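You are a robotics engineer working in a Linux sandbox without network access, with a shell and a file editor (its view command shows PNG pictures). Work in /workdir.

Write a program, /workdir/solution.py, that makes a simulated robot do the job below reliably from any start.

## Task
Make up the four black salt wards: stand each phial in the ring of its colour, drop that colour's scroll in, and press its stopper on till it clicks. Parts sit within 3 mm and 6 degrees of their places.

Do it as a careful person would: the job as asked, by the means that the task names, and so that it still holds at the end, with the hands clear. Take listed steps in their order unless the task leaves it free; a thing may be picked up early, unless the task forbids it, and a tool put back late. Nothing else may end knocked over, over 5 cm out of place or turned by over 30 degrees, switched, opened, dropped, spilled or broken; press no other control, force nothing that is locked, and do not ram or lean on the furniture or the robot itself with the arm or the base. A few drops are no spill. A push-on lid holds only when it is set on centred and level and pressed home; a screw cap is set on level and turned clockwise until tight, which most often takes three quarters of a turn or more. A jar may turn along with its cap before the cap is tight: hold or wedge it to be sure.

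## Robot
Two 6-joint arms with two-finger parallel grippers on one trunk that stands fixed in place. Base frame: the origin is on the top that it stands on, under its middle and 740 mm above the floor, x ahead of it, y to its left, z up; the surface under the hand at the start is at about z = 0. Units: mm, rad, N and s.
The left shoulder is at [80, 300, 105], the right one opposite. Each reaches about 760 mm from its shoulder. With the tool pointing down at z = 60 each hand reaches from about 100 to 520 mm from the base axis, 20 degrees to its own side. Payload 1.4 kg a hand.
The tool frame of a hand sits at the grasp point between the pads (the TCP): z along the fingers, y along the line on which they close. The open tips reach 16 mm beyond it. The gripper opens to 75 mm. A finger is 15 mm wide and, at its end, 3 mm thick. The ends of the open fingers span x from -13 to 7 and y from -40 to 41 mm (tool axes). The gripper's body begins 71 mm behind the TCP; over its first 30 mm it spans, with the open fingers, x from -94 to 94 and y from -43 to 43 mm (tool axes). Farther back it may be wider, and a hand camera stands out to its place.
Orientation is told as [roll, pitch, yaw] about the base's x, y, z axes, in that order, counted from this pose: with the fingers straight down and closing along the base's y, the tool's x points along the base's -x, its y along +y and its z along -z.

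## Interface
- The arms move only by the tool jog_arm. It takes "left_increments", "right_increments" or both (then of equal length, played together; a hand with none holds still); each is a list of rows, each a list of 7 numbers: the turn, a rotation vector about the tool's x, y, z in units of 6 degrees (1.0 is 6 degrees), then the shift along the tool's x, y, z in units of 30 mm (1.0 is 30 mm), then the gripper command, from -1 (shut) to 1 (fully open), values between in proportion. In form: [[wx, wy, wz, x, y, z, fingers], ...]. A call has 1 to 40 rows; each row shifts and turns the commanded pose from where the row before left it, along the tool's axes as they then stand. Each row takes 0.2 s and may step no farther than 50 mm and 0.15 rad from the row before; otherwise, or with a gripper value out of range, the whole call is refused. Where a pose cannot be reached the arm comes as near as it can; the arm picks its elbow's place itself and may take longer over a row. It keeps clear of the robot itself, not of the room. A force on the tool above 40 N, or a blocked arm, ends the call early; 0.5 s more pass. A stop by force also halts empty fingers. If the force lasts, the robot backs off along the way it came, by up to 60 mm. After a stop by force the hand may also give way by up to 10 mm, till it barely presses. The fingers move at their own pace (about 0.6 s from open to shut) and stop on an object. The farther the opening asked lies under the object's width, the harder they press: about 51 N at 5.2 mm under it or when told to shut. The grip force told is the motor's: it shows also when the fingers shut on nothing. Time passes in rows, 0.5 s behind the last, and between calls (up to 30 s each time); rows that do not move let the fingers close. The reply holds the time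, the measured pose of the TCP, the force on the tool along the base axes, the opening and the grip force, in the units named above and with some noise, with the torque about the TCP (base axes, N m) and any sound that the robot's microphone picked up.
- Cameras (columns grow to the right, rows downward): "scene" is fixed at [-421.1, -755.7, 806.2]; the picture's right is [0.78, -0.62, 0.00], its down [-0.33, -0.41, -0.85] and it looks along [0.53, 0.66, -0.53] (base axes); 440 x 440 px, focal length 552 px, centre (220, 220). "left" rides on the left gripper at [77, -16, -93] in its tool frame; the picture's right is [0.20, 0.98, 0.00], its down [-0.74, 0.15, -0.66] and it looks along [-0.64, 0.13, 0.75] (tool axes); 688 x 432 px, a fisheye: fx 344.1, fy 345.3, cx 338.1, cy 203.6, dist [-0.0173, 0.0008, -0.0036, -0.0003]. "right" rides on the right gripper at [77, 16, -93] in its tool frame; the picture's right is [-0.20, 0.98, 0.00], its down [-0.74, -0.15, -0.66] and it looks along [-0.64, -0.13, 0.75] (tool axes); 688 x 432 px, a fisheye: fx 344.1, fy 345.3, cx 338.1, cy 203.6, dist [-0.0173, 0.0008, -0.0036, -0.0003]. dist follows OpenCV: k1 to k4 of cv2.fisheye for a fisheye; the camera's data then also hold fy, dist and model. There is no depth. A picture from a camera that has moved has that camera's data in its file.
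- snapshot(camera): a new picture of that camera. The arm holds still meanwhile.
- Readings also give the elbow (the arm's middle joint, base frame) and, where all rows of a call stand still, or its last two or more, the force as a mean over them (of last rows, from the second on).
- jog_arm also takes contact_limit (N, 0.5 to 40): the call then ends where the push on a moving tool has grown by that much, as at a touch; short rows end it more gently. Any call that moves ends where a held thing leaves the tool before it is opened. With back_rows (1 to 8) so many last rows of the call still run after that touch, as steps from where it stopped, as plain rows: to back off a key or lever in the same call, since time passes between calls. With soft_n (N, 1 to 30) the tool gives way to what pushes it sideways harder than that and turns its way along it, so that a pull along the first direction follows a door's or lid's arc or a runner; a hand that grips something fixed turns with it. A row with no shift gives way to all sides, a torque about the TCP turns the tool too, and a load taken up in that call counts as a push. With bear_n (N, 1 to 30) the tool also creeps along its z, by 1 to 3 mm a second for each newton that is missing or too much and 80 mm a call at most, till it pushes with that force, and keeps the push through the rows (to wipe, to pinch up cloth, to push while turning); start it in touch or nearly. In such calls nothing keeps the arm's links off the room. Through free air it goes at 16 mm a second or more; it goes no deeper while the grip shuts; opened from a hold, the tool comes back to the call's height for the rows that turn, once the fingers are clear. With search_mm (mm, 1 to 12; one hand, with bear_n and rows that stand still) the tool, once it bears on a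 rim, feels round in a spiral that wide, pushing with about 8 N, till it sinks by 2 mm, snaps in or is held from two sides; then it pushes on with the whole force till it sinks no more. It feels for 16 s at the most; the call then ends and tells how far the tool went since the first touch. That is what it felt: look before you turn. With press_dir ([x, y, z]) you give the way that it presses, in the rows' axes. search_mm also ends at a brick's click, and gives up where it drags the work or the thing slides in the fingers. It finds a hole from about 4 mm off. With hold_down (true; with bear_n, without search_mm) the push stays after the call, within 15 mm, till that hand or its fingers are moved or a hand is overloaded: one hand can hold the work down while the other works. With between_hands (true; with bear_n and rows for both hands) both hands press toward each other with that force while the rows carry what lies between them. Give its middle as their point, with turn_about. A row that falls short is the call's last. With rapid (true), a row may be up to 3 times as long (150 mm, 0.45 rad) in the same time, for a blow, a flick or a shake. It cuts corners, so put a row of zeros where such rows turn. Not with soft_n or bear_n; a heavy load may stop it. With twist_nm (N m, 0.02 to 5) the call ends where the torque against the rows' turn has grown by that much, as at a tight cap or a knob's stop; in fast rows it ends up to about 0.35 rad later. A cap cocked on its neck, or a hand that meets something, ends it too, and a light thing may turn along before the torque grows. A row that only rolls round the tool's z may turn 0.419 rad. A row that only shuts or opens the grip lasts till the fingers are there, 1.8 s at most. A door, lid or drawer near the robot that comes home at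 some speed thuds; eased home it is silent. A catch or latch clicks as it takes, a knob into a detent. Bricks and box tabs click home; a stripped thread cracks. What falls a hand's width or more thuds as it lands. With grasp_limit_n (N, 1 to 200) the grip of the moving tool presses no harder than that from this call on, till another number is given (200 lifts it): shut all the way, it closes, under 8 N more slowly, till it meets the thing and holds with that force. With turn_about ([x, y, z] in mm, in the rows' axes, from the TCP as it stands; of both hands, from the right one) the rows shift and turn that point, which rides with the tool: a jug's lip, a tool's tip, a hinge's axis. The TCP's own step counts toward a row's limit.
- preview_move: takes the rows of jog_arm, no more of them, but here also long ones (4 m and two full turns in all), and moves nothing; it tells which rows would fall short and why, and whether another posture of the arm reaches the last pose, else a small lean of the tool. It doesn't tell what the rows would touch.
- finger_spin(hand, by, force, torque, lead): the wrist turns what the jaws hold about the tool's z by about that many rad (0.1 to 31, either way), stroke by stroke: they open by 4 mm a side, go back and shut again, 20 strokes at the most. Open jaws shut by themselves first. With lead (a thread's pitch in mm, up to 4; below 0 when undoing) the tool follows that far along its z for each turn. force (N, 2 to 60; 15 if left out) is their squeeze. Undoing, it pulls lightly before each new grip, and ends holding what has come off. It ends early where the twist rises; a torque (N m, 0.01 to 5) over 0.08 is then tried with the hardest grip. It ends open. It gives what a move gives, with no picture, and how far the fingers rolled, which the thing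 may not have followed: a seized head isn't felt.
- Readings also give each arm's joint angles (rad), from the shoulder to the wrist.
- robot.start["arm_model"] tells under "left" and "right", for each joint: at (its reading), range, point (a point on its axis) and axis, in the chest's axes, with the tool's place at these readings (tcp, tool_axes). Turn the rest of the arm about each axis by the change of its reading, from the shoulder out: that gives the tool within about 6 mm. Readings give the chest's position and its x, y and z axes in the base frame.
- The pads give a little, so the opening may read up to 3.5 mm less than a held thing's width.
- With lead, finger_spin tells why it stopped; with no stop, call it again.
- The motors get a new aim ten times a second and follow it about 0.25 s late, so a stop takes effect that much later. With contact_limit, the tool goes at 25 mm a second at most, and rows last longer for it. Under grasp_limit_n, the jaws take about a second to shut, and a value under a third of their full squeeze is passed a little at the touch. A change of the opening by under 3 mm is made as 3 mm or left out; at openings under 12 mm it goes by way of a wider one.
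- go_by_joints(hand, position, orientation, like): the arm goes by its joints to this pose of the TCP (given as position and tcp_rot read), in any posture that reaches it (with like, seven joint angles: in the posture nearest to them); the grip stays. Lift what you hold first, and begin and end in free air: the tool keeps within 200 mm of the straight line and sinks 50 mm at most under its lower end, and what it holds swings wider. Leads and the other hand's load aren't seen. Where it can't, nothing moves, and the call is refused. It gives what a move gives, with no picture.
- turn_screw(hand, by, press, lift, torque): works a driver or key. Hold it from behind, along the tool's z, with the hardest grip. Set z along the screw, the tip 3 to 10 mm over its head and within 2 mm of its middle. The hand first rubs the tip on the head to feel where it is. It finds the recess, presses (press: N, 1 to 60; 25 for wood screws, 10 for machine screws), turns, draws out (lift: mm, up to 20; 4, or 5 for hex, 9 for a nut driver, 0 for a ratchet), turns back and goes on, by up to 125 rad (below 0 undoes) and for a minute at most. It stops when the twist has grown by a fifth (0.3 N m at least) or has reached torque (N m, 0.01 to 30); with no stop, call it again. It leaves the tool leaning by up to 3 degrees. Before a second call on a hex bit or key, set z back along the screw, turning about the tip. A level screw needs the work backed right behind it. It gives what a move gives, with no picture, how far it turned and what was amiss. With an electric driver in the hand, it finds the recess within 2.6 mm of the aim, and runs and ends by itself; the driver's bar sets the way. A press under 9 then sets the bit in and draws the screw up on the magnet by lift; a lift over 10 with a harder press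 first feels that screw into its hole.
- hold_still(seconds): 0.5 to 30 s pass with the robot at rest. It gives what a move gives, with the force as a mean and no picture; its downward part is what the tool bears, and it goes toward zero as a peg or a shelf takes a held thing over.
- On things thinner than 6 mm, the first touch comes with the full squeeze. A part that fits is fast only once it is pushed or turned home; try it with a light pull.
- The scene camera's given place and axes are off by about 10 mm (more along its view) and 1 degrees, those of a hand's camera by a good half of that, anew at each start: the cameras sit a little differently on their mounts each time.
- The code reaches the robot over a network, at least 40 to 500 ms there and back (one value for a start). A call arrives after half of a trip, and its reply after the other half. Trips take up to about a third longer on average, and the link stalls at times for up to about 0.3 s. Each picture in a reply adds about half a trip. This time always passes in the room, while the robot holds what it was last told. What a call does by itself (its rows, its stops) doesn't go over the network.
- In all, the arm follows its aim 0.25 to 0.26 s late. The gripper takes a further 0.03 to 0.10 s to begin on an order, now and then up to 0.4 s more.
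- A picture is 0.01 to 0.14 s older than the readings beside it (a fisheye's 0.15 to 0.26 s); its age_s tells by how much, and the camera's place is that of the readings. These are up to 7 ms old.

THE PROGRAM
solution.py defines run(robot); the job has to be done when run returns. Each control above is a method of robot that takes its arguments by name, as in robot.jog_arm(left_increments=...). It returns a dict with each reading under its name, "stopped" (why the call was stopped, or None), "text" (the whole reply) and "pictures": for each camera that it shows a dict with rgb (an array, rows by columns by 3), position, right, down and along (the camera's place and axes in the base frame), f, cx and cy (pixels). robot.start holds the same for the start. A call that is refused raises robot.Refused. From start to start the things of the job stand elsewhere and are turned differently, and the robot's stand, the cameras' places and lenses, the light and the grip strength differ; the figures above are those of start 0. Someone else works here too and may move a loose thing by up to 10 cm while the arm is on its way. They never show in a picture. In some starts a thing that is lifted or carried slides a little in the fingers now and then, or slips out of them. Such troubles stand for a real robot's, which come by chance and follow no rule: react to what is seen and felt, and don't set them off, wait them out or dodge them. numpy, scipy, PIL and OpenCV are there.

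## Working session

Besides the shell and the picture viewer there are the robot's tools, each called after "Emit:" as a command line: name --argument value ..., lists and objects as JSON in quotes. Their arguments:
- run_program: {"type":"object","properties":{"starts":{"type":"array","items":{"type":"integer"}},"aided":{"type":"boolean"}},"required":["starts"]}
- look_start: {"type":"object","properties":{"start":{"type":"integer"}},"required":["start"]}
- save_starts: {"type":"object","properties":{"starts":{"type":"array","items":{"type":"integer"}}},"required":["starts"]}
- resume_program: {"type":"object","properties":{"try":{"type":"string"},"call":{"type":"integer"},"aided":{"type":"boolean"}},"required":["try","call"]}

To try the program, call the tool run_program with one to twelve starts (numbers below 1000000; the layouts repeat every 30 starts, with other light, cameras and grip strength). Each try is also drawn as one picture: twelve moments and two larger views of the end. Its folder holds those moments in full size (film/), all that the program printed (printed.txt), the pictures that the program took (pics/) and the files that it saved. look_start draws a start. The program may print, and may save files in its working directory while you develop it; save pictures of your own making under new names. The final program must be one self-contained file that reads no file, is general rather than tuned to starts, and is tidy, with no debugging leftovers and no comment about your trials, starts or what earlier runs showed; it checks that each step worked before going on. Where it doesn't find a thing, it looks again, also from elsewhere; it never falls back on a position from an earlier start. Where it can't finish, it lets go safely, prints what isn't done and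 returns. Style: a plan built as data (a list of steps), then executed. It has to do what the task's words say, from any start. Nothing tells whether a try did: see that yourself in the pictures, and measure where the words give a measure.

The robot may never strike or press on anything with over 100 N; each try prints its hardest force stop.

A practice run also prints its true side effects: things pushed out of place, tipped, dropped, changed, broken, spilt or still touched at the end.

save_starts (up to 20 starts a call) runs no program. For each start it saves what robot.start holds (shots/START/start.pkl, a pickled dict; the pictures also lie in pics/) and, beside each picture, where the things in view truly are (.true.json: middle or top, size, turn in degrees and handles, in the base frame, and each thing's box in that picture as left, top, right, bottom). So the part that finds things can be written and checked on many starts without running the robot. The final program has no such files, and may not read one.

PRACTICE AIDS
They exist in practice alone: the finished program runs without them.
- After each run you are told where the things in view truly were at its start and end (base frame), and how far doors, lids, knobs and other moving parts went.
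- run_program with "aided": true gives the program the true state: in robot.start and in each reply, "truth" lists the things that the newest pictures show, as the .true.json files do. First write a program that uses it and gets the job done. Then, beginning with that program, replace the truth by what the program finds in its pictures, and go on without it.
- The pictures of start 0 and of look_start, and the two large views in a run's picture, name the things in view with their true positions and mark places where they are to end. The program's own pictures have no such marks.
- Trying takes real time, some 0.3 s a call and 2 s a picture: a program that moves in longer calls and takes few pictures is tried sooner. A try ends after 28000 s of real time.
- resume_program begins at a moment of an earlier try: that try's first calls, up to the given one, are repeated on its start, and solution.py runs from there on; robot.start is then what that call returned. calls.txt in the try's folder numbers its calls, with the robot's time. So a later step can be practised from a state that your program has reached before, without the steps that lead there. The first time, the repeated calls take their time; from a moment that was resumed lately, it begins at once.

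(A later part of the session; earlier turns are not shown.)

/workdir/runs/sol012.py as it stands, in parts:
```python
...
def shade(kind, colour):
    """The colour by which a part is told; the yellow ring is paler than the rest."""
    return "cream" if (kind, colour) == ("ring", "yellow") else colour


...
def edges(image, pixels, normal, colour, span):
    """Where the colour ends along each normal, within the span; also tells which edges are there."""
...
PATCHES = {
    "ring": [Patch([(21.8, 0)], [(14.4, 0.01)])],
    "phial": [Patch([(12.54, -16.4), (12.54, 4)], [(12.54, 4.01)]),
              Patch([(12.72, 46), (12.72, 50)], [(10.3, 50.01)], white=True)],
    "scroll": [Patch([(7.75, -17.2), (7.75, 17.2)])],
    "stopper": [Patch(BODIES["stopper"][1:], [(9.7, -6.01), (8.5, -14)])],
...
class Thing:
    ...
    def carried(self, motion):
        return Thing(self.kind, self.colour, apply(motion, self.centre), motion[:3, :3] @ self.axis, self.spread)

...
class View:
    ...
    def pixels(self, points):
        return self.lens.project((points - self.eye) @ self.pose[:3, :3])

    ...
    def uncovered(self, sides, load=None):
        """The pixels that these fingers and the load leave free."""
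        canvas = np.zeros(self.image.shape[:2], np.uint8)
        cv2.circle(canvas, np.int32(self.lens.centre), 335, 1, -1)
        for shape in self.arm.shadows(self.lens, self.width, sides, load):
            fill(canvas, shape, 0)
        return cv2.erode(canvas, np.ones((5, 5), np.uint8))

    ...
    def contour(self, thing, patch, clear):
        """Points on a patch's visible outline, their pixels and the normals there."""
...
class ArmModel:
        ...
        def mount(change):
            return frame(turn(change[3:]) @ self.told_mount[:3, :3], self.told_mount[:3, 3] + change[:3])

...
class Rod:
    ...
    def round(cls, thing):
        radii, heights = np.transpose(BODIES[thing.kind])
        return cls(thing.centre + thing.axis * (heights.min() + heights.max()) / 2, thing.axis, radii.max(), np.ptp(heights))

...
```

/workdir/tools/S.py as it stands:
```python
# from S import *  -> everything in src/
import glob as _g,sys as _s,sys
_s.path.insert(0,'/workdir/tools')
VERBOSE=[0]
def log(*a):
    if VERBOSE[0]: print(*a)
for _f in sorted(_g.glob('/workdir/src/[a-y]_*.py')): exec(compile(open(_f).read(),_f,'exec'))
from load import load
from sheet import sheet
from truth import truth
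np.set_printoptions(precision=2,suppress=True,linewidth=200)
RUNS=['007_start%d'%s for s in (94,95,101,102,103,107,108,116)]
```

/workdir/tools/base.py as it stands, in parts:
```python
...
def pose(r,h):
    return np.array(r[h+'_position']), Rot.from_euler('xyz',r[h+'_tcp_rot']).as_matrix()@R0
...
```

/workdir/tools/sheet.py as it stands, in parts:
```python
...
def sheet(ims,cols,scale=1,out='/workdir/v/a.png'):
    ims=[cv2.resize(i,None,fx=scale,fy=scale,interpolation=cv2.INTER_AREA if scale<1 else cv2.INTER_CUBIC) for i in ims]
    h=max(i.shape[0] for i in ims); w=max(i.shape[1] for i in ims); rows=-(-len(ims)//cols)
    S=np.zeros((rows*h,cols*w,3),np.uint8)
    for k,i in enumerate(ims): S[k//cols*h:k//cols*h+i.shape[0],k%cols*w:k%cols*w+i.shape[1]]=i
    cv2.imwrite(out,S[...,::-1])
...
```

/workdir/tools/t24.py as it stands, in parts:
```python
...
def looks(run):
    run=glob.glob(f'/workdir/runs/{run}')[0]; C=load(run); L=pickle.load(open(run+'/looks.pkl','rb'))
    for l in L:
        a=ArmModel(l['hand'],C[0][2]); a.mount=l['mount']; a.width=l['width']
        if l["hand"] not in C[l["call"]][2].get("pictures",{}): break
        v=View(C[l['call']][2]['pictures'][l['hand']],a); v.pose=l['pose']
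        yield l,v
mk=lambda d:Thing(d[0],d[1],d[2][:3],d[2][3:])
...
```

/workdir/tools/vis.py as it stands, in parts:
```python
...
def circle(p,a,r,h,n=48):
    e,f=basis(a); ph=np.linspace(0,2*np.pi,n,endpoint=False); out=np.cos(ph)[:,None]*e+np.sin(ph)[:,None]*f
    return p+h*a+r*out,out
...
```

```bash
cd /workdir && grep -nE "^stand|^drop|^press|entering|in place|SETBACK|bear|eased|LEFT|TEXT" runs/012_start3/log.txt | cut -c1-230 | head -120
```

```text
19:stand red 49
40:   entering (0, 0) [-0.5 -0.7 -6.7] 1.1
43:   in place True [-0.11  0.03  0.3   0.01 -0.   -0.  ]
44:stand green 71
62:   entering (0, 0) [-0.3 -0.  -7. ] 1.2
65:   in place True [-0.17  0.13  0.4   0.    0.   -0.  ]
66:stand blue 91
90:   entering (0, 0) [-0.2 -1.  -9.9] 1.8
93:   in place True [ 0.29 -0.04 -0.25  0.03 -0.02 -0.  ]
94:stand yellow 116
112:   entering (0, 0) [-0.9 -0.1 -9. ] 0.8
115:   in place True [-0.11 -0.23  0.31  0.    0.   -0.  ]
116:drop red 136
134:   entering (0, 0) [-0.8 -0.4 -7.9] 1.9
138:   in place True [ 0.    0.    0.    0.02 -0.01 -0.  ]
139:drop green 155
161:   entering (0, 0) [ 0.9  0.5 -8.6] 1.2
165:   in place True [ 0.  0.  0.  0.  0. -0.]
166:drop blue 177
195:   entering (0, 0) [ 1.  -1.7 -7.8] 1.5
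202:   in place False [ 0.    0.    0.    0.05  0.01 -0.  ]
203:drop yellow 205
222:   entering (0, 0) [  0.2  -0.5 -10.2] 1.9
226:   in place True [ 0.    0.    0.    0.01  0.   -0.  ]
227:press red 226
244:   entering (0, 0) [ 0.1  0.  -6.3] 1.2
245:   bear 10 [-2.5 -1.1 -0.9] [-1.0, -0.3, 7.1] 25.9 
246:   TEXT ['heard: snap']
247:   bear 18 [-2.7 -1.3 -3.6] [-1.2, 0.0, 13.4] 25.9 snap
248:   eased [-1.1  0.1  0.5] 1.0
250:   in place True [-0.25  0.09 -0.01  0.   -0.01 -0.  ]
251:press green 247
271:   entering (0, 0) [ 1.8  0.  -3. ] 1.9
272:   bear 10 [-1.4 -1.3  2.7] [0.0, -0.6, 11.5] 25.9 
273:   bear 18 [-4.2 -5.6  0.6] [0.0, -0.7, 19.7] 25.9 
274:   bear 26 [ -7.2 -10.   -6. ] [-0.6, 0.3, 25.1] 25.9 
275:   bear 33 [ -9.  -11.8  -7.5] [-0.6, -0.4, 32.6] 25.9 
276:   bear 39 [-10.2 -13.   -8.6] [-0.4, 0.7, 37.5] 25.9 
277:   bear 0 [1.5 1.8 5.2] [0.2, 0.0, 0.5] 25.9 
278:   bear 10 [0.2 1.2 1.6] [-0.8, 0.0, 9.3] 25.7 
279:   bear 18 [-1.2 -0.3 -0.5] [-0.1, 1.1, 16.5] 25.7 
280:   bear 26 [-2.9 -2.1 -7.2] [0.1, 0.5, 21.4] 25.7 
281:   bear 33 [-3.1 -2.7 -8.8] [0.2, 1.6, 26.2] 25.4 
282:   bear 39 [-3.6 -2.4 -9.9] [-1.4, -0.7, 32.2] 25.4 
283:   bear 0 [1.2 3.5 2.4] [-0.6, 0.6, 1.5] 25.4 
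284:   eased [0.2 1.7 1.8] 0.4
285:  SETBACK the stopper did not click
286:press green 281
345:  SETBACK the green stopper is nowhere to be seen
346:press green 338
404:  SETBACK the green stopper is nowhere to be seen
405:press green 394
463:  SETBACK the green stopper is nowhere to be seen
464:press blue 450
471:  SETBACK the blue stopper has shifted
472:press blue 454
492:   entering (0, 0) [ 1.6  0.  -4.1] 1.7
493:   bear 10 [-3.6  1.   0.2] [-0.3, 0.2, 9.7] 25.9 
494:   bear 18 [-7.6  3.4 -3. ] [-0.8, 0.4, 17.6] 25.9 
495:   bear 26 [-12.7   5.2 -11.3] [-1.2, 0.3, 24.1] 25.9 
496:   bear 33 [-16.2   6.4 -13.3] [-0.3, -0.4, 33.3] 25.9 
497:   TEXT ['stops so far: 1', 'stopped in row 7 (left hand): the arm was blocked; the commanded pose is now the measured one']
498:   eased [-6.3 -0.4  0.2] 2.3
499:  SETBACK the left arm stopped short: stopped in row 7 (left hand): the arm was blocked; the commanded pose is now the measured one
500:press blue 480
556:  SETBACK the blue stopper is nowhere to be seen
557:press blue 534
613:  SETBACK the blue stopper is nowhere to be seen
614:press yellow 588
635:   entering (0, 0) [ 0.7  0.7 -6.7] 2.3
636:   TEXT ['heard: snap', 'stops so far: 1']
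637:   bear 10 [-1.2  0.3 -1.6] [0.7, 0.4, 10.3] 25.9 snap
638:   eased [-0.6  0.5  0.2] 1.3
640:   in place True [-0.26  0.38 -0.2   0.01 -0.   -0.  ]
641:press green 610
700:  SETBACK the green stopper is nowhere to be seen
701:press green 667
759:  SETBACK the green stopper is nowhere to be seen
760:press green 723
818:  SETBACK the green stopper is nowhere to be seen
819:press green 779
877:  SETBACK the green stopper is nowhere to be seen
878:press blue 835
934:  SETBACK the blue stopper is nowhere to be seen
935:press blue 889
991:  SETBACK the blue stopper is nowhere to be seen
992:press blue 943
1048:  SETBACK the blue stopper is nowhere to be seen
1049:press blue 997
1105:  SETBACK the blue stopper is nowhere to be seen
1107:LEFT [Step(action='press', kind='stopper', colour='green'), Step(action='press', kind='stopper', colour='blue')]
```

View /workdir/runs/012_start3/film.png

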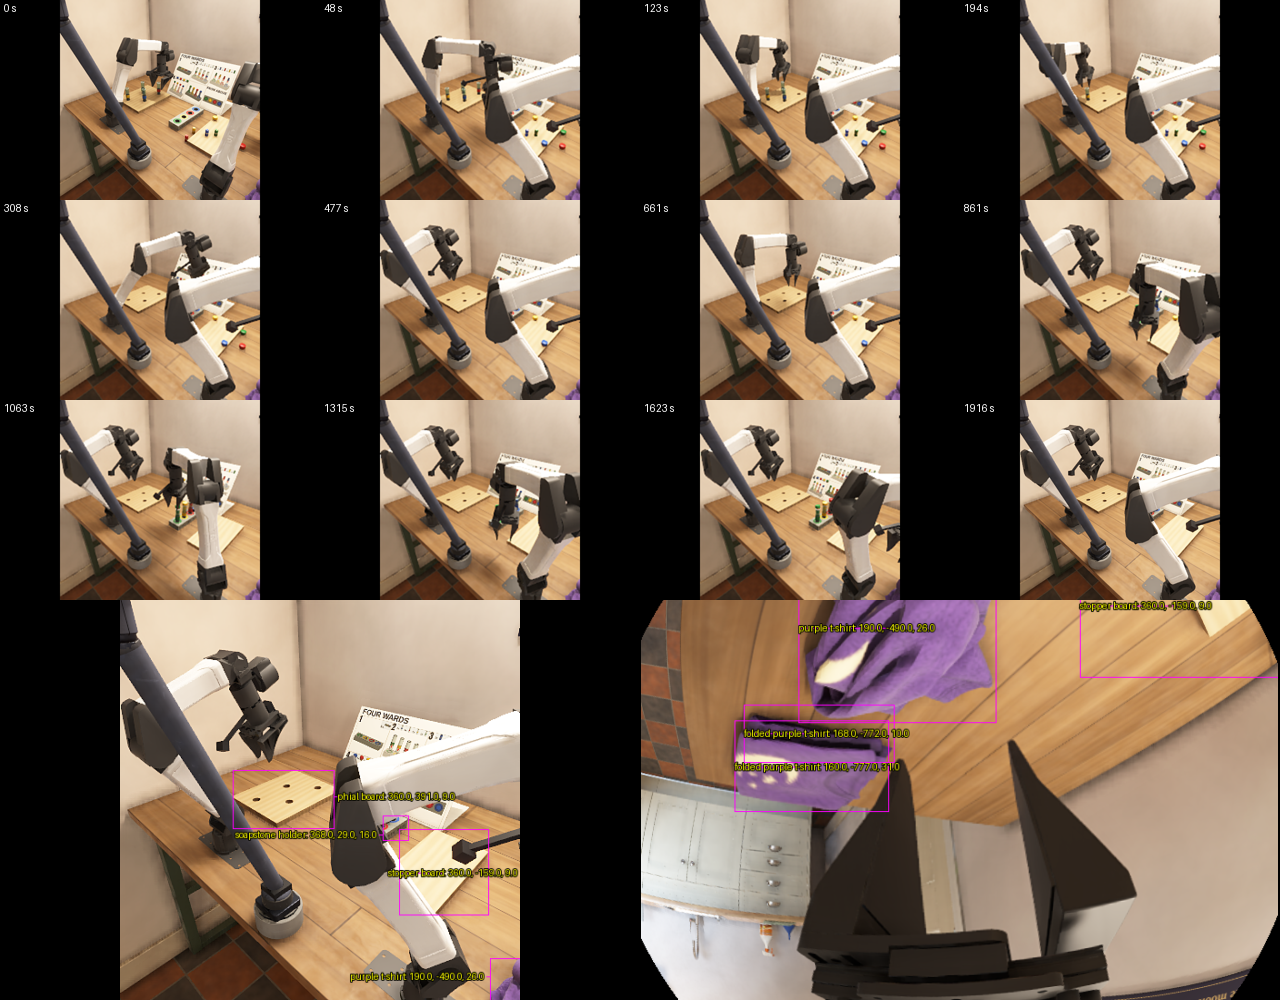

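```bash
cd /workdir && sed -n 227,286p runs/012_start3/log.txt | cut -c1-230; echo ......; sed -n 464,499p runs/012_start3/log.txt | cut -c1-230
```

```text
press red 226
   hop red stopper right lean 20 cost 0.0 direct 0.0 to [398.5  28.8 115.8   0.    0.    1. ]
   route room 30.0 rows 16
   view 64 rst:1 bri:2 bst:4 yst:4 gst:1 bph:2 [-0.08  0.02  0.   -0.04  0.02  0.02]
   grasp shift [-0.1  0.   0. ] at [ 357.1 -283.8   23.6] [ 360.6  -283.18   13.75   -0.02    0.01    1.  ]
   at grasp [ 0.4 -0.2 -0.1]
   gripped 25.9 55.9 [ 0.6 -0.8  0.1]
   load 1.0 0.96 [-0.03 -0.13 -0.22  0.    0.   -0.  ] 0.9 raw [-0.1 -0.2 -0.1] [ 0.01  0.01 -0.  ] 0.95
   view 65 bri:1 bst:3 yst:4 gst:2 bph:2 [-0.03 -0.02 -0.01 -0.02 -0.   -0.01]
   route room 17.7 rows 16
   load 1.0 0.94 [-0.04 -0.05  0.14 -0.01 -0.    0.  ] 1.2 raw [ 0.2  0.  -0.2] [-0.02 -0.    0.01] 0.93
   view 66 rri:2 bri:2 yst:1 rph:1 bph:5 yph:1 ysc:1 [ 0.03 -0.01 -0.01  0.   -0.03  0.  ]
   aim [ 1.   1.4 26.7] lean 20 [398.4  28.8 115.8]
   load 1.0 0.94 [ 0.07  0.03 -0.01 -0.01 -0.    0.  ] 1.0 raw [ 0.4  0.1 -0.5] [-0.02 -0.01  0.01] 0.94
   view 67 rri:2 bri:2 yst:1 rph:2 bph:4 yph:1 rsc:4 ysc:2 [ 0.07  0.03  0.02  0.01 -0.07 -0.05]
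   aim [-1.6 -0.6 12.6] lean 21 [398.4  28.8 115.8]
      miss [-0.1  0.1  0.9]
   entering (0, 0) [ 0.1  0.  -6.3] 1.2
   bear 10 [-2.5 -1.1 -0.9] [-1.0, -0.3, 7.1] 25.9 
   TEXT ['heard: snap']
   bear 18 [-2.7 -1.3 -3.6] [-1.2, 0.0, 13.4] 25.9 snap
   eased [-1.1  0.1  0.5] 1.0
   view 68 rri:1 bri:1 yst:1 rph:2 bph:3 yph:1 rsc:1 ysc:2 rst:1 [ 0.03 -0.02 -0.01  0.03 -0.02 -0.02]
   in place True [-0.25  0.09 -0.01  0.   -0.01 -0.  ]
press green 247
   hop green stopper right lean 20 cost 0.9 direct 0.9 to [289.7  34.1 115.8   0.    0.    1. ]
   route room 27.3 rows 28
   view 69 bst:3 gst:2 [ 0.04  0.02  0.04  0.05 -0.04 -0.01]
   grasp shift [ 0.1 -0.1 -0. ] at [ 457.4 -244.9   23.9] [ 457.65 -248.21   13.99    0.01   -0.      1.  ]
   at grasp [ 0.1 -1.8  2.8]
   gripped 25.9 55.9 [-0.7 -2.2  3. ]
   load 1.0 0.73 [-0.88  0.23  1.12 -0.   -0.03  0.  ] 4.7 raw [-1.8 -0.   2.5] [ 0.   -0.07  0.  ] 0.8
   slid? 0.6 0.91 [0.49, 0.58, 0.53, 0.61, 0.55, 0.55, 0.53, 0.56, 0.52, 0.54, 0.49, 0.3, 0.0]
   view 70 bst:3 [ 0.02  0.   -0.   -0.04 -0.02  0.04]
   route room 32.3 rows 28
   load 1.0 0.53 [ 0.08 -0.28 -0.47 -0.    0.01 -0.  ] 1.4 raw [ 0.3 -0.3 -0.8] [-0.01  0.02  0.  ] 0.77
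   slid? 0.49 0.87 [0.55, 0.54, 0.6, 0.55, 0.53, 0.55, 0.47, 0.51, 0.53, 0.47, 0.0, 0.0, 0.0]
   view 71 gri:1 yst:2 yri:2 rph:2 gph:1 bph:1 yph:2 rsc:5 bsc:7 ysc:19 rst:3 [ 0.05  0.   -0.   -0.    0.03  0.06]
   aim [ -7.5 -12.   65.5] lean 25 [289.9  34.1 115.8]
   load 1.0 0.57 [-0.02 -0.16  0.15 -0.    0.    0.  ] 0.9 raw [-0.7 -0.4  1. ] [ 0.01  0.01 -0.  ] 0.88
   slid? 0.54 0.9 [0.58, 0.61, 0.6, 0.63, 0.6, 0.58, 0.53, 0.39, 0.0, 0.0, 0.0, 0.0, 0.0]
   view 72 rri:1 gri:1 yst:1 yri:2 rph:2 gph:1 bph:9 yph:1 rsc:2 bsc:2 ysc:5 rst:1 [ 0.02  0.03 -0.   -0.03 -0.03 -0.03]
   aim [-1.8  0.7 17.8] lean 27 [289.9  34.1 115.8]
      miss [0.4 0.  0.1]
   entering (0, 0) [ 1.8  0.  -3. ] 1.9
   bear 10 [-1.4 -1.3  2.7] [0.0, -0.6, 11.5] 25.9 
   bear 18 [-4.2 -5.6  0.6] [0.0, -0.7, 19.7] 25.9 
   bear 26 [ -7.2 -10.   -6. ] [-0.6, 0.3, 25.1] 25.9 
   bear 33 [ -9.  -11.8  -7.5] [-0.6, -0.4, 32.6] 25.9 
   bear 39 [-10.2 -13.   -8.6] [-0.4, 0.7, 37.5] 25.9 
   bear 0 [1.5 1.8 5.2] [0.2, 0.0, 0.5] 25.9 
   bear 10 [0.2 1.2 1.6] [-0.8, 0.0, 9.3] 25.7 
   bear 18 [-1.2 -0.3 -0.5] [-0.1, 1.1, 16.5] 25.7 
   bear 26 [-2.9 -2.1 -7.2] [0.1, 0.5, 21.4] 25.7 
   bear 33 [-3.1 -2.7 -8.8] [0.2, 1.6, 26.2] 25.4 
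   bear 39 [-3.6 -2.4 -9.9] [-1.4, -0.7, 32.2] 25.4 
   bear 0 [1.2 3.5 2.4] [-0.6, 0.6, 1.5] 25.4 
   eased [0.2 1.7 1.8] 0.4
  SETBACK the stopper did not click
press green 281
......
press blue 450
   hop blue stopper right lean 25 cost 0.4 direct 0.4 to [452.8  26.9 116.2   0.    0.    1. ]
   route room 118.4 rows 9
   route room 31.5 rows 14
   view 154 rri:2 gri:1 bri:2 yri:1 rph:1 gph:2 bph:2 yph:4 rsc:5 gsc:5 ysc:2 rst:2 [ 0.03  0.   -0.   -0.07  0.03 -0.  ]
   found blue stopper 0.72 [ 280.83 -143.91   32.      0.      0.      1.  ]
   grasp shift [-24.5  77.9  -0.4] at [ 275.7 -146.6   41.5] [ 279.59 -144.78   31.96   -0.     -0.01    1.  ]
  SETBACK the blue stopper has shifted
press blue 454
   hop blue stopper left lean 20 cost 0.0 direct 0.0 to [452.9  26.9 116.2   0.    0.    1. ]
   route room 87.9 rows 14
   route room 28.9 rows 27
   view 155 yst:3 bst:4 [-0.03  0.    0.01  0.01 -0.05  0.02]
   grasp shift [-0.2 -0.2  0.1] at [ 277.6 -142.    41.9] [ 279.39 -144.94   32.01   -0.01   -0.01    1.  ]
   at grasp [1.9 1.5 2.3]
   gripped 25.9 56.1 [0.6 1.4 2.9]
   slid? 0 0.77 [0.0, 0.0, 0.0, 0.0, 0.0, 0.0, 0.0, 0.0, 0.0, 0.0, 0.0, 0.0, 0.0]
   view 156 yst:3 [ 0.03  0.   -0.   -0.01 -0.03 -0.01]
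   route room 20.8 rows 12
   slid? 0 0.82 [0.47, 0.5, 0.51, 0.49, 0.56, 0.56, 0.6, 0.57, 0.51, 0.5, 0.37, 0.0, 0.0]
   view 157 bph:3 rst:3 [ 0.08 -0.   -0.01 -0.02 -0.05  0.04]
   aim [-46.2   7.9  64.3] lean 20 [452.8  26.8 116.2]
   slid? 0 0.73 [0.33, 0.36, 0.35, 0.29, 0.37, 0.34, 0.34, 0.0, 0.0, 0.0, 0.0, 0.0, 0.0]
   view 158 yst:1 rst:2 [ 0.01  0.   -0.01 -0.01  0.01 -0.01]
   shows blue phial 0.0 0.0 [0. 0. 0.]
   aim [ 5.3 -1.1 13.2] lean 35 [452.8  26.8 116.2]
      miss [-1.3 -0.5 -2.3]
      miss [-0.2  0.  -2.3]
   entering (0, 0) [ 1.6  0.  -4.1] 1.7
   bear 10 [-3.6  1.   0.2] [-0.3, 0.2, 9.7] 25.9 
   bear 18 [-7.6  3.4 -3. ] [-0.8, 0.4, 17.6] 25.9 
   bear 26 [-12.7   5.2 -11.3] [-1.2, 0.3, 24.1] 25.9 
   bear 33 [-16.2   6.4 -13.3] [-0.3, -0.4, 33.3] 25.9 
   TEXT ['stops so far: 1', 'stopped in row 7 (left hand): the arm was blocked; the commanded pose is now the measured one']
   eased [-6.3 -0.4  0.2] 2.3
  SETBACK the left arm stopped short: stopped in row 7 (left hand): the arm was blocked; the commanded pose is now the measured one
```

```bash
cd /workdir && cat tools/ov.py tools/post.py tools/rec.py tools/ed.py tools/load.py tools/sheet.py; ls runs/012_start3 | head
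```

```text
# ov.py RUN view[,view..] [cols] [scale] [crop x0,y0,x1,y1] : pictures with the estimates drawn in
from S import *
import pickle,glob
def ov(run,views,k=1.0,crop=None,draw=True):
    run=glob.glob(f'/workdir/runs/{run}')[0]; C=load(run); L=pickle.load(open(run+'/looks.pkl','rb')); ims=[]
    for l in L:
        if l['view'] not in views: continue
        p=C[l['call']][2]['pictures'][l['hand']]; lens=Lens(p); im=cv2.resize(p['rgb'],None,fx=k,fy=k,interpolation=cv2.INTER_CUBIC); P=l['pose']; tool=P@np.linalg.inv(l['mount'])
        mk=lambda d:Thing(d[0],d[1],d[2][:3],d[2][3:])
        items=[(mk(d),(0,255,255)) for d in l['things']]+[(mk(l[n]).carried(tool),c) for n,c in(('before',(0,255,0)),('load',(255,0,255))) if l[n]]
        for t,c in items if draw else ():
            if unit(t.centre-P[:3,3])@P[:3,2]<.4: continue
            for s in [s for pa in PATCHES[t.kind] for s in t.shapes(P[:3,3],pa)]+([t.silhouette(P[:3,3])] if c[0] and t.kind=='phial' else []):
                cv2.polylines(im,[np.int32(((lens.project((s-P[:3,3])@P[:3,:3])+.5)*k-.5)*16)],True,c,1,cv2.LINE_AA,4)
        im=im[::-1,::-1]
        if crop: im=im[int(crop[1]*k):int(crop[3]*k),int(crop[0]*k):int(crop[2]*k)]
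        im=np.ascontiguousarray(im); cv2.putText(im,str(l['view']),(5,25),0,.8,(255,255,255),2); ims.append(im)
    return ims
if __name__=='__main__':
    a=sys.argv; sheet(ov(a[1],eval(a[2]+','),float(a[4]) if len(a)>4 else 1,eval(a[5]) if len(a)>5 else None,len(a)<7),int(a[3]) if len(a)>3 else 2)
# post.py RUN : replay a run's own solution.py on its recorded replies; dump per-look state to RUN/looks.pkl
import sys,pickle,glob,os,numpy as np
sys.path.insert(0,'/workdir/tools')
from load import load
run=glob.glob(f'/workdir/runs/{sys.argv[1]}')[0]; C=load(run)
src=open(sys.argv[2] if len(sys.argv)>2 else '/workdir/solution.py').read(); G={}; exec(compile(src,'sol','exec'),G)
class End(BaseException): pass
class Fake:
    start=C[0][2]; i=0; Refused=KeyError
    def __getattr__(s,name):
        def f(**kw):
            s.i+=1
            if s.i>=len(C) or C[s.i][0]!=name: raise End
            return C[s.i][2]
        return f
F=Fake(); G["log"]=G["print"]=lambda *a:None
class Rec(G['Recorder']):
    def _slim(s,r): return None
    def save(s): pass
G['Recorder']=Rec; L=[]; look=G['Job'].look
def spy(s,arm,*a,**k):
    before=arm.load
    try: return look(s,arm,*a,**k)
    finally:
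        v=s.world.views[-1]; d=lambda t:t and (t.kind,t.colour,t.state.copy())
        L.append(dict(call=F.i,view=len(s.world.views)-1,hand=arm.hand,pose=v.pose,mount=arm.mount,width=arm.width,before=d(before),load=d(arm.load),things=[d(t) for t in s.world.things.values()]))
G['Job'].look=spy
try: G['run'](F)
except End: print('ended at',F.i,len(C))
pickle.dump(L,open(run+'/looks.pkl','wb'))
import pickle as _pickle, time as _time
np.set_printoptions(precision=2, suppress=True, linewidth=200)
class Recorder:
    def __init__(self, robot):
        self._r = robot; self.start = robot.start; self.Refused = robot.Refused
        self.calls = [('start', {}, self._slim(robot.start))]
    def _slim(self, r):
        r = dict(r)
        r['pictures'] = {c: {**p, 'rgb': cv2.imencode('.png', p['rgb'])[1]} for c, p in r.get('pictures', {}).items()}
        return r
    def __getattr__(self, name):
        f = getattr(self._r, name)
        def call(**kw):
            r = f(**kw); self.calls.append((name, kw, self._slim(r))); return r
        return call
    def save(self):
        _pickle.dump(self.calls, open('calls.pkl', 'wb'))
def log(*a):
    with open('log.txt', 'a') as f: print(*a, file=f)
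def rep(f,a,b,n=1):
    f='/workdir/src/'+f if '/' not in f else f
    s=open(f).read(); assert s.count(a)>=1,('not found',f,a[:60]); assert n==0 or s.count(a)==n,('count',s.count(a),a[:60]); open(f,'w').write(s.replace(a,b))
def between(f,a,b,new):
    f='/workdir/src/'+f; s=open(f).read(); i=s.index(a); j=s.index(b,i+1) if b else len(s); open(f,'w').write(s[:i]+new+s[j:])
import pickle,cv2,glob
def load(run):
    run=sorted(glob.glob(f'/workdir/runs/{run}*'))[0] if '/' not in run else run
    C=pickle.load(open(run+'/calls.pkl','rb'))
    for n,kw,r in C:
        for p in r.get('pictures',{}).values(): p['rgb']=cv2.imdecode(p['rgb'],cv2.IMREAD_COLOR)
    return C
import sys; sys.path.insert(0,'/workdir/tools')
from load import load
import numpy as np, cv2
def sheet(ims,cols,scale=1,out='/workdir/v/a.png'):
    ims=[cv2.resize(i,None,fx=scale,fy=scale,interpolation=cv2.INTER_AREA if scale<1 else cv2.INTER_CUBIC) for i in ims]
    h=max(i.shape[0] for i in ims); w=max(i.shape[1] for i in ims); rows=-(-len(ims)//cols)
    S=np.zeros((rows*h,cols*w,3),np.uint8)
    for k,i in enumerate(ims): S[k//cols*h:k//cols*h+i.shape[0],k%cols*w:k%cols*w+i.shape[1]]=i
    cv2.imwrite(out,S[...,::-1])
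if __name__=='__main__':
    C=load(sys.argv[1]); P=[(i,p['rgb']) for i,(n,kw,r) in enumerate(C) if n=='snapshot' for p in r['pictures'].values()]
    a,b=int(sys.argv[2]),int(sys.argv[3]); ims=[]
    for i,im in P:
        if a<=i<=b:
            im=np.ascontiguousarray(im[::-1,::-1]); cv2.putText(im,str(i),(300,40),0,1.2,(0,255,255),3); ims.append(im)
    sheet(ims,int(sys.argv[4]),float(sys.argv[5]))
calls.pkl
calls.txt
film
film.png
log.txt
pics
printed.txt
solution.py
```

```bash
cd /workdir && (OMP_NUM_THREADS=1 timeout 500 python3 tools/post.py 012_start3 runs/sol012.py > /tmp/p3.txt 2>&1 &  OMP_NUM_THREADS=1 timeout 500 python3 tools/post.py 012_start2 runs/sol012.py > /tmp/p2.txt 2>&1; wait); cat /tmp/p3.txt /tmp/p2.txt; cd tools && rm -f ../v/a.png && python3 ov.py 012_start3 65,67,70,72,156,158 3 2.0 230,100,480,330
```

```text
(no output)
```

View /workdir/v/a.png

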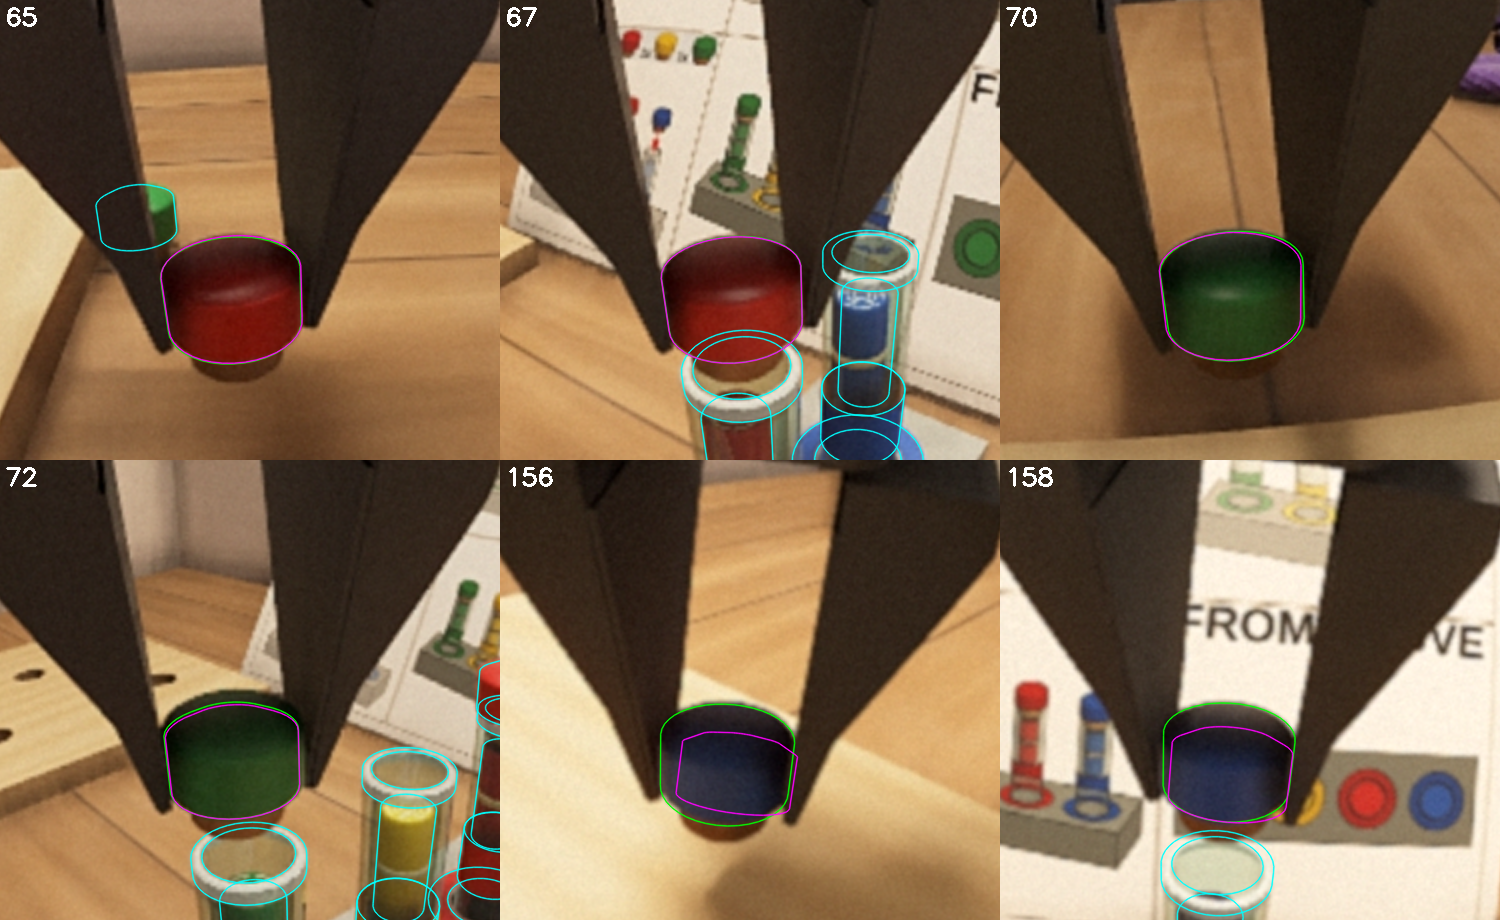

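```bash
cd /workdir && grep -nE "^stand|^drop|^press|SETBACK|LEFT" runs/012_start2/log.txt | cut -c1-200 | head -24; awk '/^press blue/{c++} c>=1' runs/012_start2/log.txt | head -60 | cut -c1-220
```

```text
19:stand red 49
42:stand green 68
63:stand blue 87
92:stand yellow 112
115:drop red 131
137:drop green 150
164:drop blue 173
198:  SETBACK the blue phial was not where it had been
199:drop blue 191
215:drop yellow 201
239:press red 223
266:press green 245
294:press blue 267
329:  SETBACK the stopper did not click
330:press blue 302
388:  SETBACK the blue stopper is nowhere to be seen
389:press blue 358
447:  SETBACK the blue stopper is nowhere to be seen
448:press blue 414
506:  SETBACK the blue stopper is nowhere to be seen
507:press yellow 470
535:press blue 493
593:  SETBACK the blue stopper is nowhere to be seen
594:press blue 549
press blue 267
   hop blue stopper left lean 20 cost 0.0 direct 0.0 to [364.  178.5 116.    0.    0.    1. ]
   route room 22.8 rows 13
   view 78 bst:2 yst:1 [-0.05 -0.   -0.01 -0.04 -0.03 -0.03]
   grasp shift [-0. -0. -0.] at [ 246.3 -160.6   42.1] [ 247.3  -164.12   32.26    0.      0.02    1.  ]
   at grasp [-0.7 -0.5 -0.8]
   gripped 26.0 60.1 [-0.8 -0.8 -0.8]
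   load 1.0 0.45 [-0.36 -0.06  0.58 -0.   -0.    0.  ] 1.5 raw [-1.   0.1  1.4] [-0.01 -0.02  0.  ] 0.72
   slid? 0.41 0.86 [0.51, 0.49, 0.47, 0.42, 0.45, 0.4, 0.47, 0.4, 0.4, 0.45, 0.42, 0.35, 0.0]
   view 79 yst:0 [-0.01 -0.01 -0.01 -0.01  0.03 -0.02]
   route room 27.9 rows 21
   load 1.0 0.62 [ 0.3   0.43 -0.21 -0.01 -0.    0.01] 2.4 raw [ 0.6  0.3 -0.5] [-0.04 -0.    0.02] 0.83
   slid? 0.56 0.88 [0.46, 0.48, 0.61, 0.58, 0.55, 0.54, 0.56, 0.53, 0.48, 0.49, 0.46, 0.39, 0.0]
   view 80 bri:1 bph:1 yph:2 rsc:10 ysc:31 rst:1 gst:1 [ 0.01  0.    0.01  0.01  0.03 -0.02]
   aim [-11.   15.2  71.2] lean 24 [364.  178.4 115.9]
   load 1.0 0.63 [ 0.09  0.21  0.07 -0.01 -0.    0.  ] 1.7 raw [ 0.2  0.2 -0. ] [-0.03 -0.    0.01] 0.86
   slid? 0.58 0.89 [0.46, 0.58, 0.57, 0.57, 0.61, 0.62, 0.58, 0.63, 0.58, 0.45, 0.41, 0.39, 0.0]
   view 81 yst:1 rri:1 bri:1 rph:10 gph:1 bph:2 yph:1 rsc:7 gsc:2 ysc:5 rst:2 gst:1 [-0.05 -0.02  0.01  0.01  0.11 -0.02]
   aim [-1.4  0.4 20.6] lean 24 [364.1 178.4 115.8]
      miss [-0.3 -1.1 -1.5]
      miss [ 0.  -0.4  0.1]
   entering (0, 0) [ 0.5 -0.3 -3.8] 2.3
   bear 10 [-3.3  2.   2.1] [0.0, 0.5, 12.2] 25.6 
   bear 18 [-6.9  4.4 -0.1] [-0.5, 0.4, 18.5] 25.6 
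   bear 26 [-10.2   6.   -5.1] [0.6, -0.1, 23.5] 25.6 
   bear 33 [-11.6   6.1  -6.5] [-0.7, 0.7, 31.4] 25.6 
   bear 39 [-12.9   7.   -7.3] [-1.1, 0.1, 36.9] 25.5 
   bear 0 [-0.   1.6  3.6] [-0.9, -0.3, 2.6] 25.6 
   bear 10 [-0.5  1.3  0.6] [0.8, -0.3, 8.5] 25.2 
   bear 18 [-2.2  2.  -0.8] [-0.3, 0.9, 17.7] 25.2 
   bear 26 [-5.6  2.7 -6.6] [0.6, -0.6, 21.2] 25.2 
   bear 33 [-6.2  2.8 -8.1] [0.5, 0.0, 28.2] 25.2 
   bear 39 [-6.8  2.6 -8.9] [0.5, -1.0, 32.1] 25.2 
   bear 0 [0.  1.  1.7] [0.3, 0.3, -0.2] 25.2 
   eased [0.1 0.4 1.9] 0.8
  SETBACK the stopper did not click
press blue 302
  locate ('stopper', 'blue') [363.9  178.88 117.7 ]
   route room 28.5 rows 8
   view 82 yst:2 rri:1 bri:1 yri:1 rph:3 yph:2 rsc:60 rst:1 gst:1 [-0.05 -0.01 -0.01  0.06  0.02  0.02]
   route room 29.6 rows 11
   view 83 rri:1 gri:1 bri:1 yri:1 rph:2 gph:0 yph:1 rsc:5 gsc:3 ysc:9 rst:1 gst:1 [0.02 0.01 0.01 0.   0.   0.01]
   route room 28.5 rows 21
   view 84 yst:1 yph:2 rsc:4 ysc:4 rst:2 [-0.02 -0.   -0.01  0.   -0.02 -0.04]
   route room 44.5 rows 13
   route room 75.0 rows 29
   view 85 yst:1 bph:3 yph:1 rsc:2 rst:3 gst:2 [-0.01  0.02 -0.   -0.05 -0.01 -0.02]
   route room 76.9 rows 17
   view 86 yst:1 [-0.01 -0.01 -0.01 -0.03 -0.02  0.02]
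   route room 119.8 rows 9
   view 87  [0. 0. 0. 0. 0. 0.]
   route room 121.2 rows 10
   view 88  [0. 0. 0. 0. 0. 0.]
   route room 120.2 rows 11
   view 89  [0. 0. 0. 0. 0. 0.]
   route room 119.6 rows 9
   view 90 gri:1 gph:1 yph:5 gsc:8 ysc:13 [-0.02  0.   -0.01 -0.03 -0.04  0.04]
   route room 116.6 rows 10
   view 91  [0. 0. 0. 0. 0. 0.]
   route room 56.8 rows 10
```

```bash
cd /workdir && grep -nE "^stand|^drop|^press|SETBACK|LEFT" runs/012_start20/log.txt | cut -c1-200 | head -24; grep -n -B12 -A6 "no free way" runs/012_start20/log.txt | cut -c1-200;  awk '/^press blue/{c++} c>=1' runs/012_start20/log.txt | head -16 | cut -c1-420; cat tools/t24.py
```

```text
19:stand red 49
29:  SETBACK the left arm finds no free way
30:stand red 59
45:stand green 70
69:stand blue 90
92:stand yellow 110
113:drop red 129
135:drop green 148
158:drop blue 167
181:drop yellow 187
203:press red 207
231:press green 232
264:press blue 259
269:  SETBACK the right arm stopped short: out of reach
270:press blue 262
274:  SETBACK the right arm stopped short: out of reach
275:press blue 264
279:  SETBACK the right arm stopped short: out of reach
280:press blue 266
284:  SETBACK the right arm stopped short: out of reach
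285:press yellow 268
312:press blue 289
316:  SETBACK the right arm stopped short: out of reach
317:press blue 291
17-   found green phial 0.82 [385.34 443.22  54.     0.     0.     1.  ]
18-   found green scroll 0.76 [342.77 -55.51  17.2    0.     0.     1.  ]
19-stand red 49
20-   hop red phial left lean 20 cost 0.0 direct 0.0 to [277.  117.7  59.9   0.    0.    1. ]
21-   route room 42.7 rows 12
22-   view 23 rph:0 gph:0 [-0.01 -0.   -0.01 -0.02  0.03 -0.03]
23-   grasp shift [-0.2 -0.  -0. ] at [441.8 349.6  85.7] [444.04 349.95  54.14   0.     0.     1.  ]
24-   at grasp [-1.5 -0.6 -0.3]
25-   gripped 23.8 27.5 [-0.9 -0.3  0.3]
26-   slid? 0 0.54 [0.76, 0.61, 0.0, 0.0, 0.0, 0.0, 0.0, 0.0, 0.0, 0.0, 0.0, 0.0, 0.0]
27-   view 24 gph:1 [-0.03  0.01  0.   -0.01  0.03 -0.03]
28-   route room -3.9 rows 15
29:  SETBACK the left arm finds no free way
30-stand red 59
31-   route room 28.6 rows 15
32-   load 1.0 0.93 [-0.16  0.16  0.67 -0.   -0.    0.  ] 0.9 raw [-0.2  0.2  0.7] [-0. -0.  0.] 0.89
33-   view 25 rst:1 gst:1 gri:2 bsc:2 yri:2 gsc:1 [-0.03 -0.03 -0.02  0.02  0.02 -0.02]
34-   shows red ring 0.83 0.07 [-0.1  0.6  0. ]
35-   aim [-11.9  10.2  84.7] lean 19 [276.8 117.6  59.9]
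press blue 259
   hop blue stopper right lean 20 cost 0.0 direct 0.0 to [223.5 122.9 115.8   0.    0.    1. ]
   route room 31.1 rows 14
   route room 34.1 rows 13
   TEXT ["right hand out of reach, approached as far as the arm can: row 10 (row 10: the arm would meet the robot's body; short by 21.0 mm and 0.087 rad)"]
  SETBACK the right arm stopped short: out of reach
press blue 262
   hop blue stopper right lean 20 cost 0.0 direct 0.0 to [223.5 122.9 115.8   0.    0.    1. ]
   route room 34.2 rows 6
   TEXT ["right hand out of reach, approached as far as the arm can: row 3 (row 3: the arm would meet the robot's body; short by 15.0 mm and 0.035 rad)"]
  SETBACK the right arm stopped short: out of reach
press blue 264
   hop blue stopper right lean 20 cost 0.0 direct 0.0 to [223.5 122.9 115.8   0.    0.    1. ]
   route room 34.2 rows 6
   TEXT ["right hand out of reach, approached as far as the arm can: row 3 (row 3: the arm would meet the robot's body; short by 14.0 mm and 0.035 rad)"]
  SETBACK the right arm stopped short: out of reach
# load check on recorded looks
from S import *
import pickle,glob,time
class A: pass
def looks(run):
    run=glob.glob(f'/workdir/runs/{run}')[0]; C=load(run); L=pickle.load(open(run+'/looks.pkl','rb'))
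    for l in L:
        a=ArmModel(l['hand'],C[0][2]); a.mount=l['mount']; a.width=l['width']
        if l["hand"] not in C[l["call"]][2].get("pictures",{}): break
        v=View(C[l['call']][2]['pictures'][l['hand']],a); v.pose=l['pose']
        yield l,v
mk=lambda d:Thing(d[0],d[1],d[2][:3],d[2][3:])
if __name__=='__main__':
  rng=np.random.default_rng(0)
  for run in sys.argv[1:]:
    prev=None
    for l,v in looks(run):
        if not l['before']: prev=None; continue
        prev=prev or mk(l['before'])
        v.load=prev; VERBOSE[0]=1; print(run,l['view'],prev,end=''); r=v.find_load(); VERBOSE[0]=0
        if r is None: print('  NONE'); continue
        prev=r
        if l['view']%2: continue
        x,z,an=rng.uniform(-4,4),rng.uniform(-8,8),rng.uniform(-20,20)*DEG
        v.load=r.carried(frame(turn([0,an,0]),PAD+[x,0,z])@frame(position=-PAD)); t=time.time(); s=v.find_load()
        print('        perturbed',None if s is None else (s.state-r.state),'%.1fs'%(time.time()-t))
```

```bash
cd /workdir && (OMP_NUM_THREADS=1 timeout 500 python3 tools/post.py 012_start20 runs/sol012.py); ls runs/*/looks.pkl; cat > tools/t27.py <<'E'
# edges on a held load, drawn: RUN views
from t24 import *
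def draw(run,views):
    ims=[]; first=None
    for l,v in looks(run):
        if not l['before']: first=None; continue
        first=first or mk(l['before'])
        if l['view'] not in views: continue
        tool=v.pose@np.linalg.inv(v.arm.mount); t=first.carried(tool); clear=v.uncovered([np.sign(v.arm.mount[1,3])])
        k=5; c=v.pixels(t.centre+t.axis*PATCHES[t.kind][0].height); x0,y0=np.int32(c)-[50,50]
        im=cv2.resize(v.image[y0:y0+100,x0:x0+100],None,fx=k,fy=k,interpolation=cv2.INTER_CUBIC); im=np.uint8(255*(im/255.)**.55)
        pts,pix,n=v.contour(t,PATCHES[t.kind][0],clear); ends,found=edges(v.image,pix,n,shade(*t.key),3)
        for p,e,f in zip(pix,ends,found):
            cv2.circle(im,np.int32((p-[x0,y0]+.5)*k),1,(255,255,255),-1)
            cv2.circle(im,np.int32((e-[x0,y0]+.5)*k),2,(0,255,255) if f else (255,0,0),-1)
        for i in range(0,len(pix),len(pix)//7):
            pl=np.float32(pix[i]+np.arange(-5,6,2)[:,None]*n[i]); print(l['view'],(pix[i]-c).round(),int(found[i]),cv2.remap(v.image,pl[None],None,1)[0].tolist()) if len(sys.argv)>3 else 0
        im=np.ascontiguousarray(im[::-1,::-1]); cv2.putText(im,str(l['view']),(5,25),0,.8,(255,255,255),2); ims.append(im)
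    return ims
if __name__=='__main__': sheet(draw(sys.argv[1],eval(sys.argv[2]+',')),3)
E
cd tools && rm -f ../v/a.png && python3 t27.py 012_start3 65,70,71,156,157,158 v | grep -E "^(70|156|158)"
```

```text
runs/009_start2/looks.pkl
runs/009_start20/looks.pkl
runs/009_start3/looks.pkl
runs/011_start3/looks.pkl
runs/012_start2/looks.pkl
runs/012_start20/looks.pkl
runs/012_start3/looks.pkl
70 [-36.   3.] 1 [[9, 21, 6], [7, 18, 5], [5, 14, 2], [14, 14, 6], [19, 13, 7], [24, 19, 10]]
70 [-36. -16.] 0 [[36, 43, 17], [42, 43, 20], [54, 49, 25], [37, 31, 16], [31, 23, 14], [29, 21, 15]]
70 [-27. -36.] 1 [[36, 51, 18], [38, 53, 20], [46, 51, 23], [65, 49, 28], [70, 46, 29], [70, 47, 28]]
70 [ -9. -43.] 1 [[37, 57, 21], [38, 57, 22], [43, 49, 19], [46, 29, 8], [53, 29, 10], [53, 28, 10]]
70 [ 11. -43.] 1 [[38, 57, 23], [38, 56, 21], [45, 50, 21], [53, 32, 11], [58, 28, 9], [56, 31, 11]]
70 [24. 14.] 1 [[28, 30, 20], [31, 33, 20], [45, 41, 26], [114, 87, 56], [162, 115, 70], [163, 113, 67]]
70 [ 1. 21.] 0 [[40, 42, 33], [49, 52, 40], [59, 61, 44], [105, 87, 58], [159, 116, 75], [164, 116, 71]]
70 [-24.  17.] 1 [[13, 18, 10], [16, 19, 12], [41, 36, 20], [124, 96, 65], [156, 116, 79], [124, 90, 59]]
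156 [-18. -38.] 1 [[34, 38, 52], [35, 33, 44], [61, 41, 36], [90, 55, 28], [145, 108, 68], [189, 151, 101]]
156 [  1. -41.] 1 [[44, 44, 56], [51, 43, 51], [78, 49, 43], [97, 54, 28], [95, 48, 17], [94, 45, 15]]
156 [ 18. -38.] 1 [[54, 50, 64], [62, 51, 61], [92, 61, 49], [114, 61, 30], [116, 62, 26], [171, 128, 82]]
156 [ 33. -22.] 0 [[63, 55, 60], [76, 65, 66], [84, 64, 61], [60, 40, 31], [61, 39, 25], [60, 36, 19]]
156 [33. -7.] 0 [[45, 37, 44], [55, 43, 43], [65, 51, 45], [51, 33, 29], [33, 16, 9], [48, 31, 20]]
156 [32.  9.] 0 [[18, 11, 16], [23, 14, 15], [19, 9, 9], [32, 19, 14], [35, 21, 15], [38, 23, 17]]
156 [13. 19.] 0 [[41, 31, 33], [50, 38, 39], [67, 55, 49], [156, 138, 113], [234, 217, 174], [246, 225, 181]]
156 [-15.  17.] 0 [[46, 36, 40], [47, 38, 40], [60, 49, 47], [150, 137, 114], [226, 204, 161], [224, 185, 128]]
158 [  3. -41.] 1 [[41, 47, 74], [43, 45, 70], [68, 50, 55], [94, 56, 38], [99, 55, 28], [95, 53, 25]]
158 [ 24. -35.] 1 [[53, 54, 74], [57, 54, 69], [79, 62, 61], [119, 96, 73], [140, 120, 97], [168, 153, 133]]
158 [ 33. -16.] 0 [[54, 48, 58], [58, 50, 55], [70, 58, 58], [56, 43, 39], [45, 32, 25], [52, 38, 29]]
158 [33.  2.] 0 [[19, 15, 20], [16, 12, 17], [24, 16, 17], [33, 25, 23], [35, 27, 23], [34, 27, 22]]
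158 [20. 17.] 0 [[44, 36, 34], [44, 35, 30], [69, 59, 50], [186, 176, 160], [249, 237, 217], [249, 237, 217]]
158 [-12.  18.] 0 [[69, 58, 50], [82, 69, 60], [96, 82, 70], [163, 151, 134], [242, 232, 214], [255, 245, 225]]
158 [-16. -39.] 1 [[51, 49, 68], [57, 50, 65], [70, 48, 46], [94, 55, 34], [106, 70, 41], [129, 107, 79]]
```

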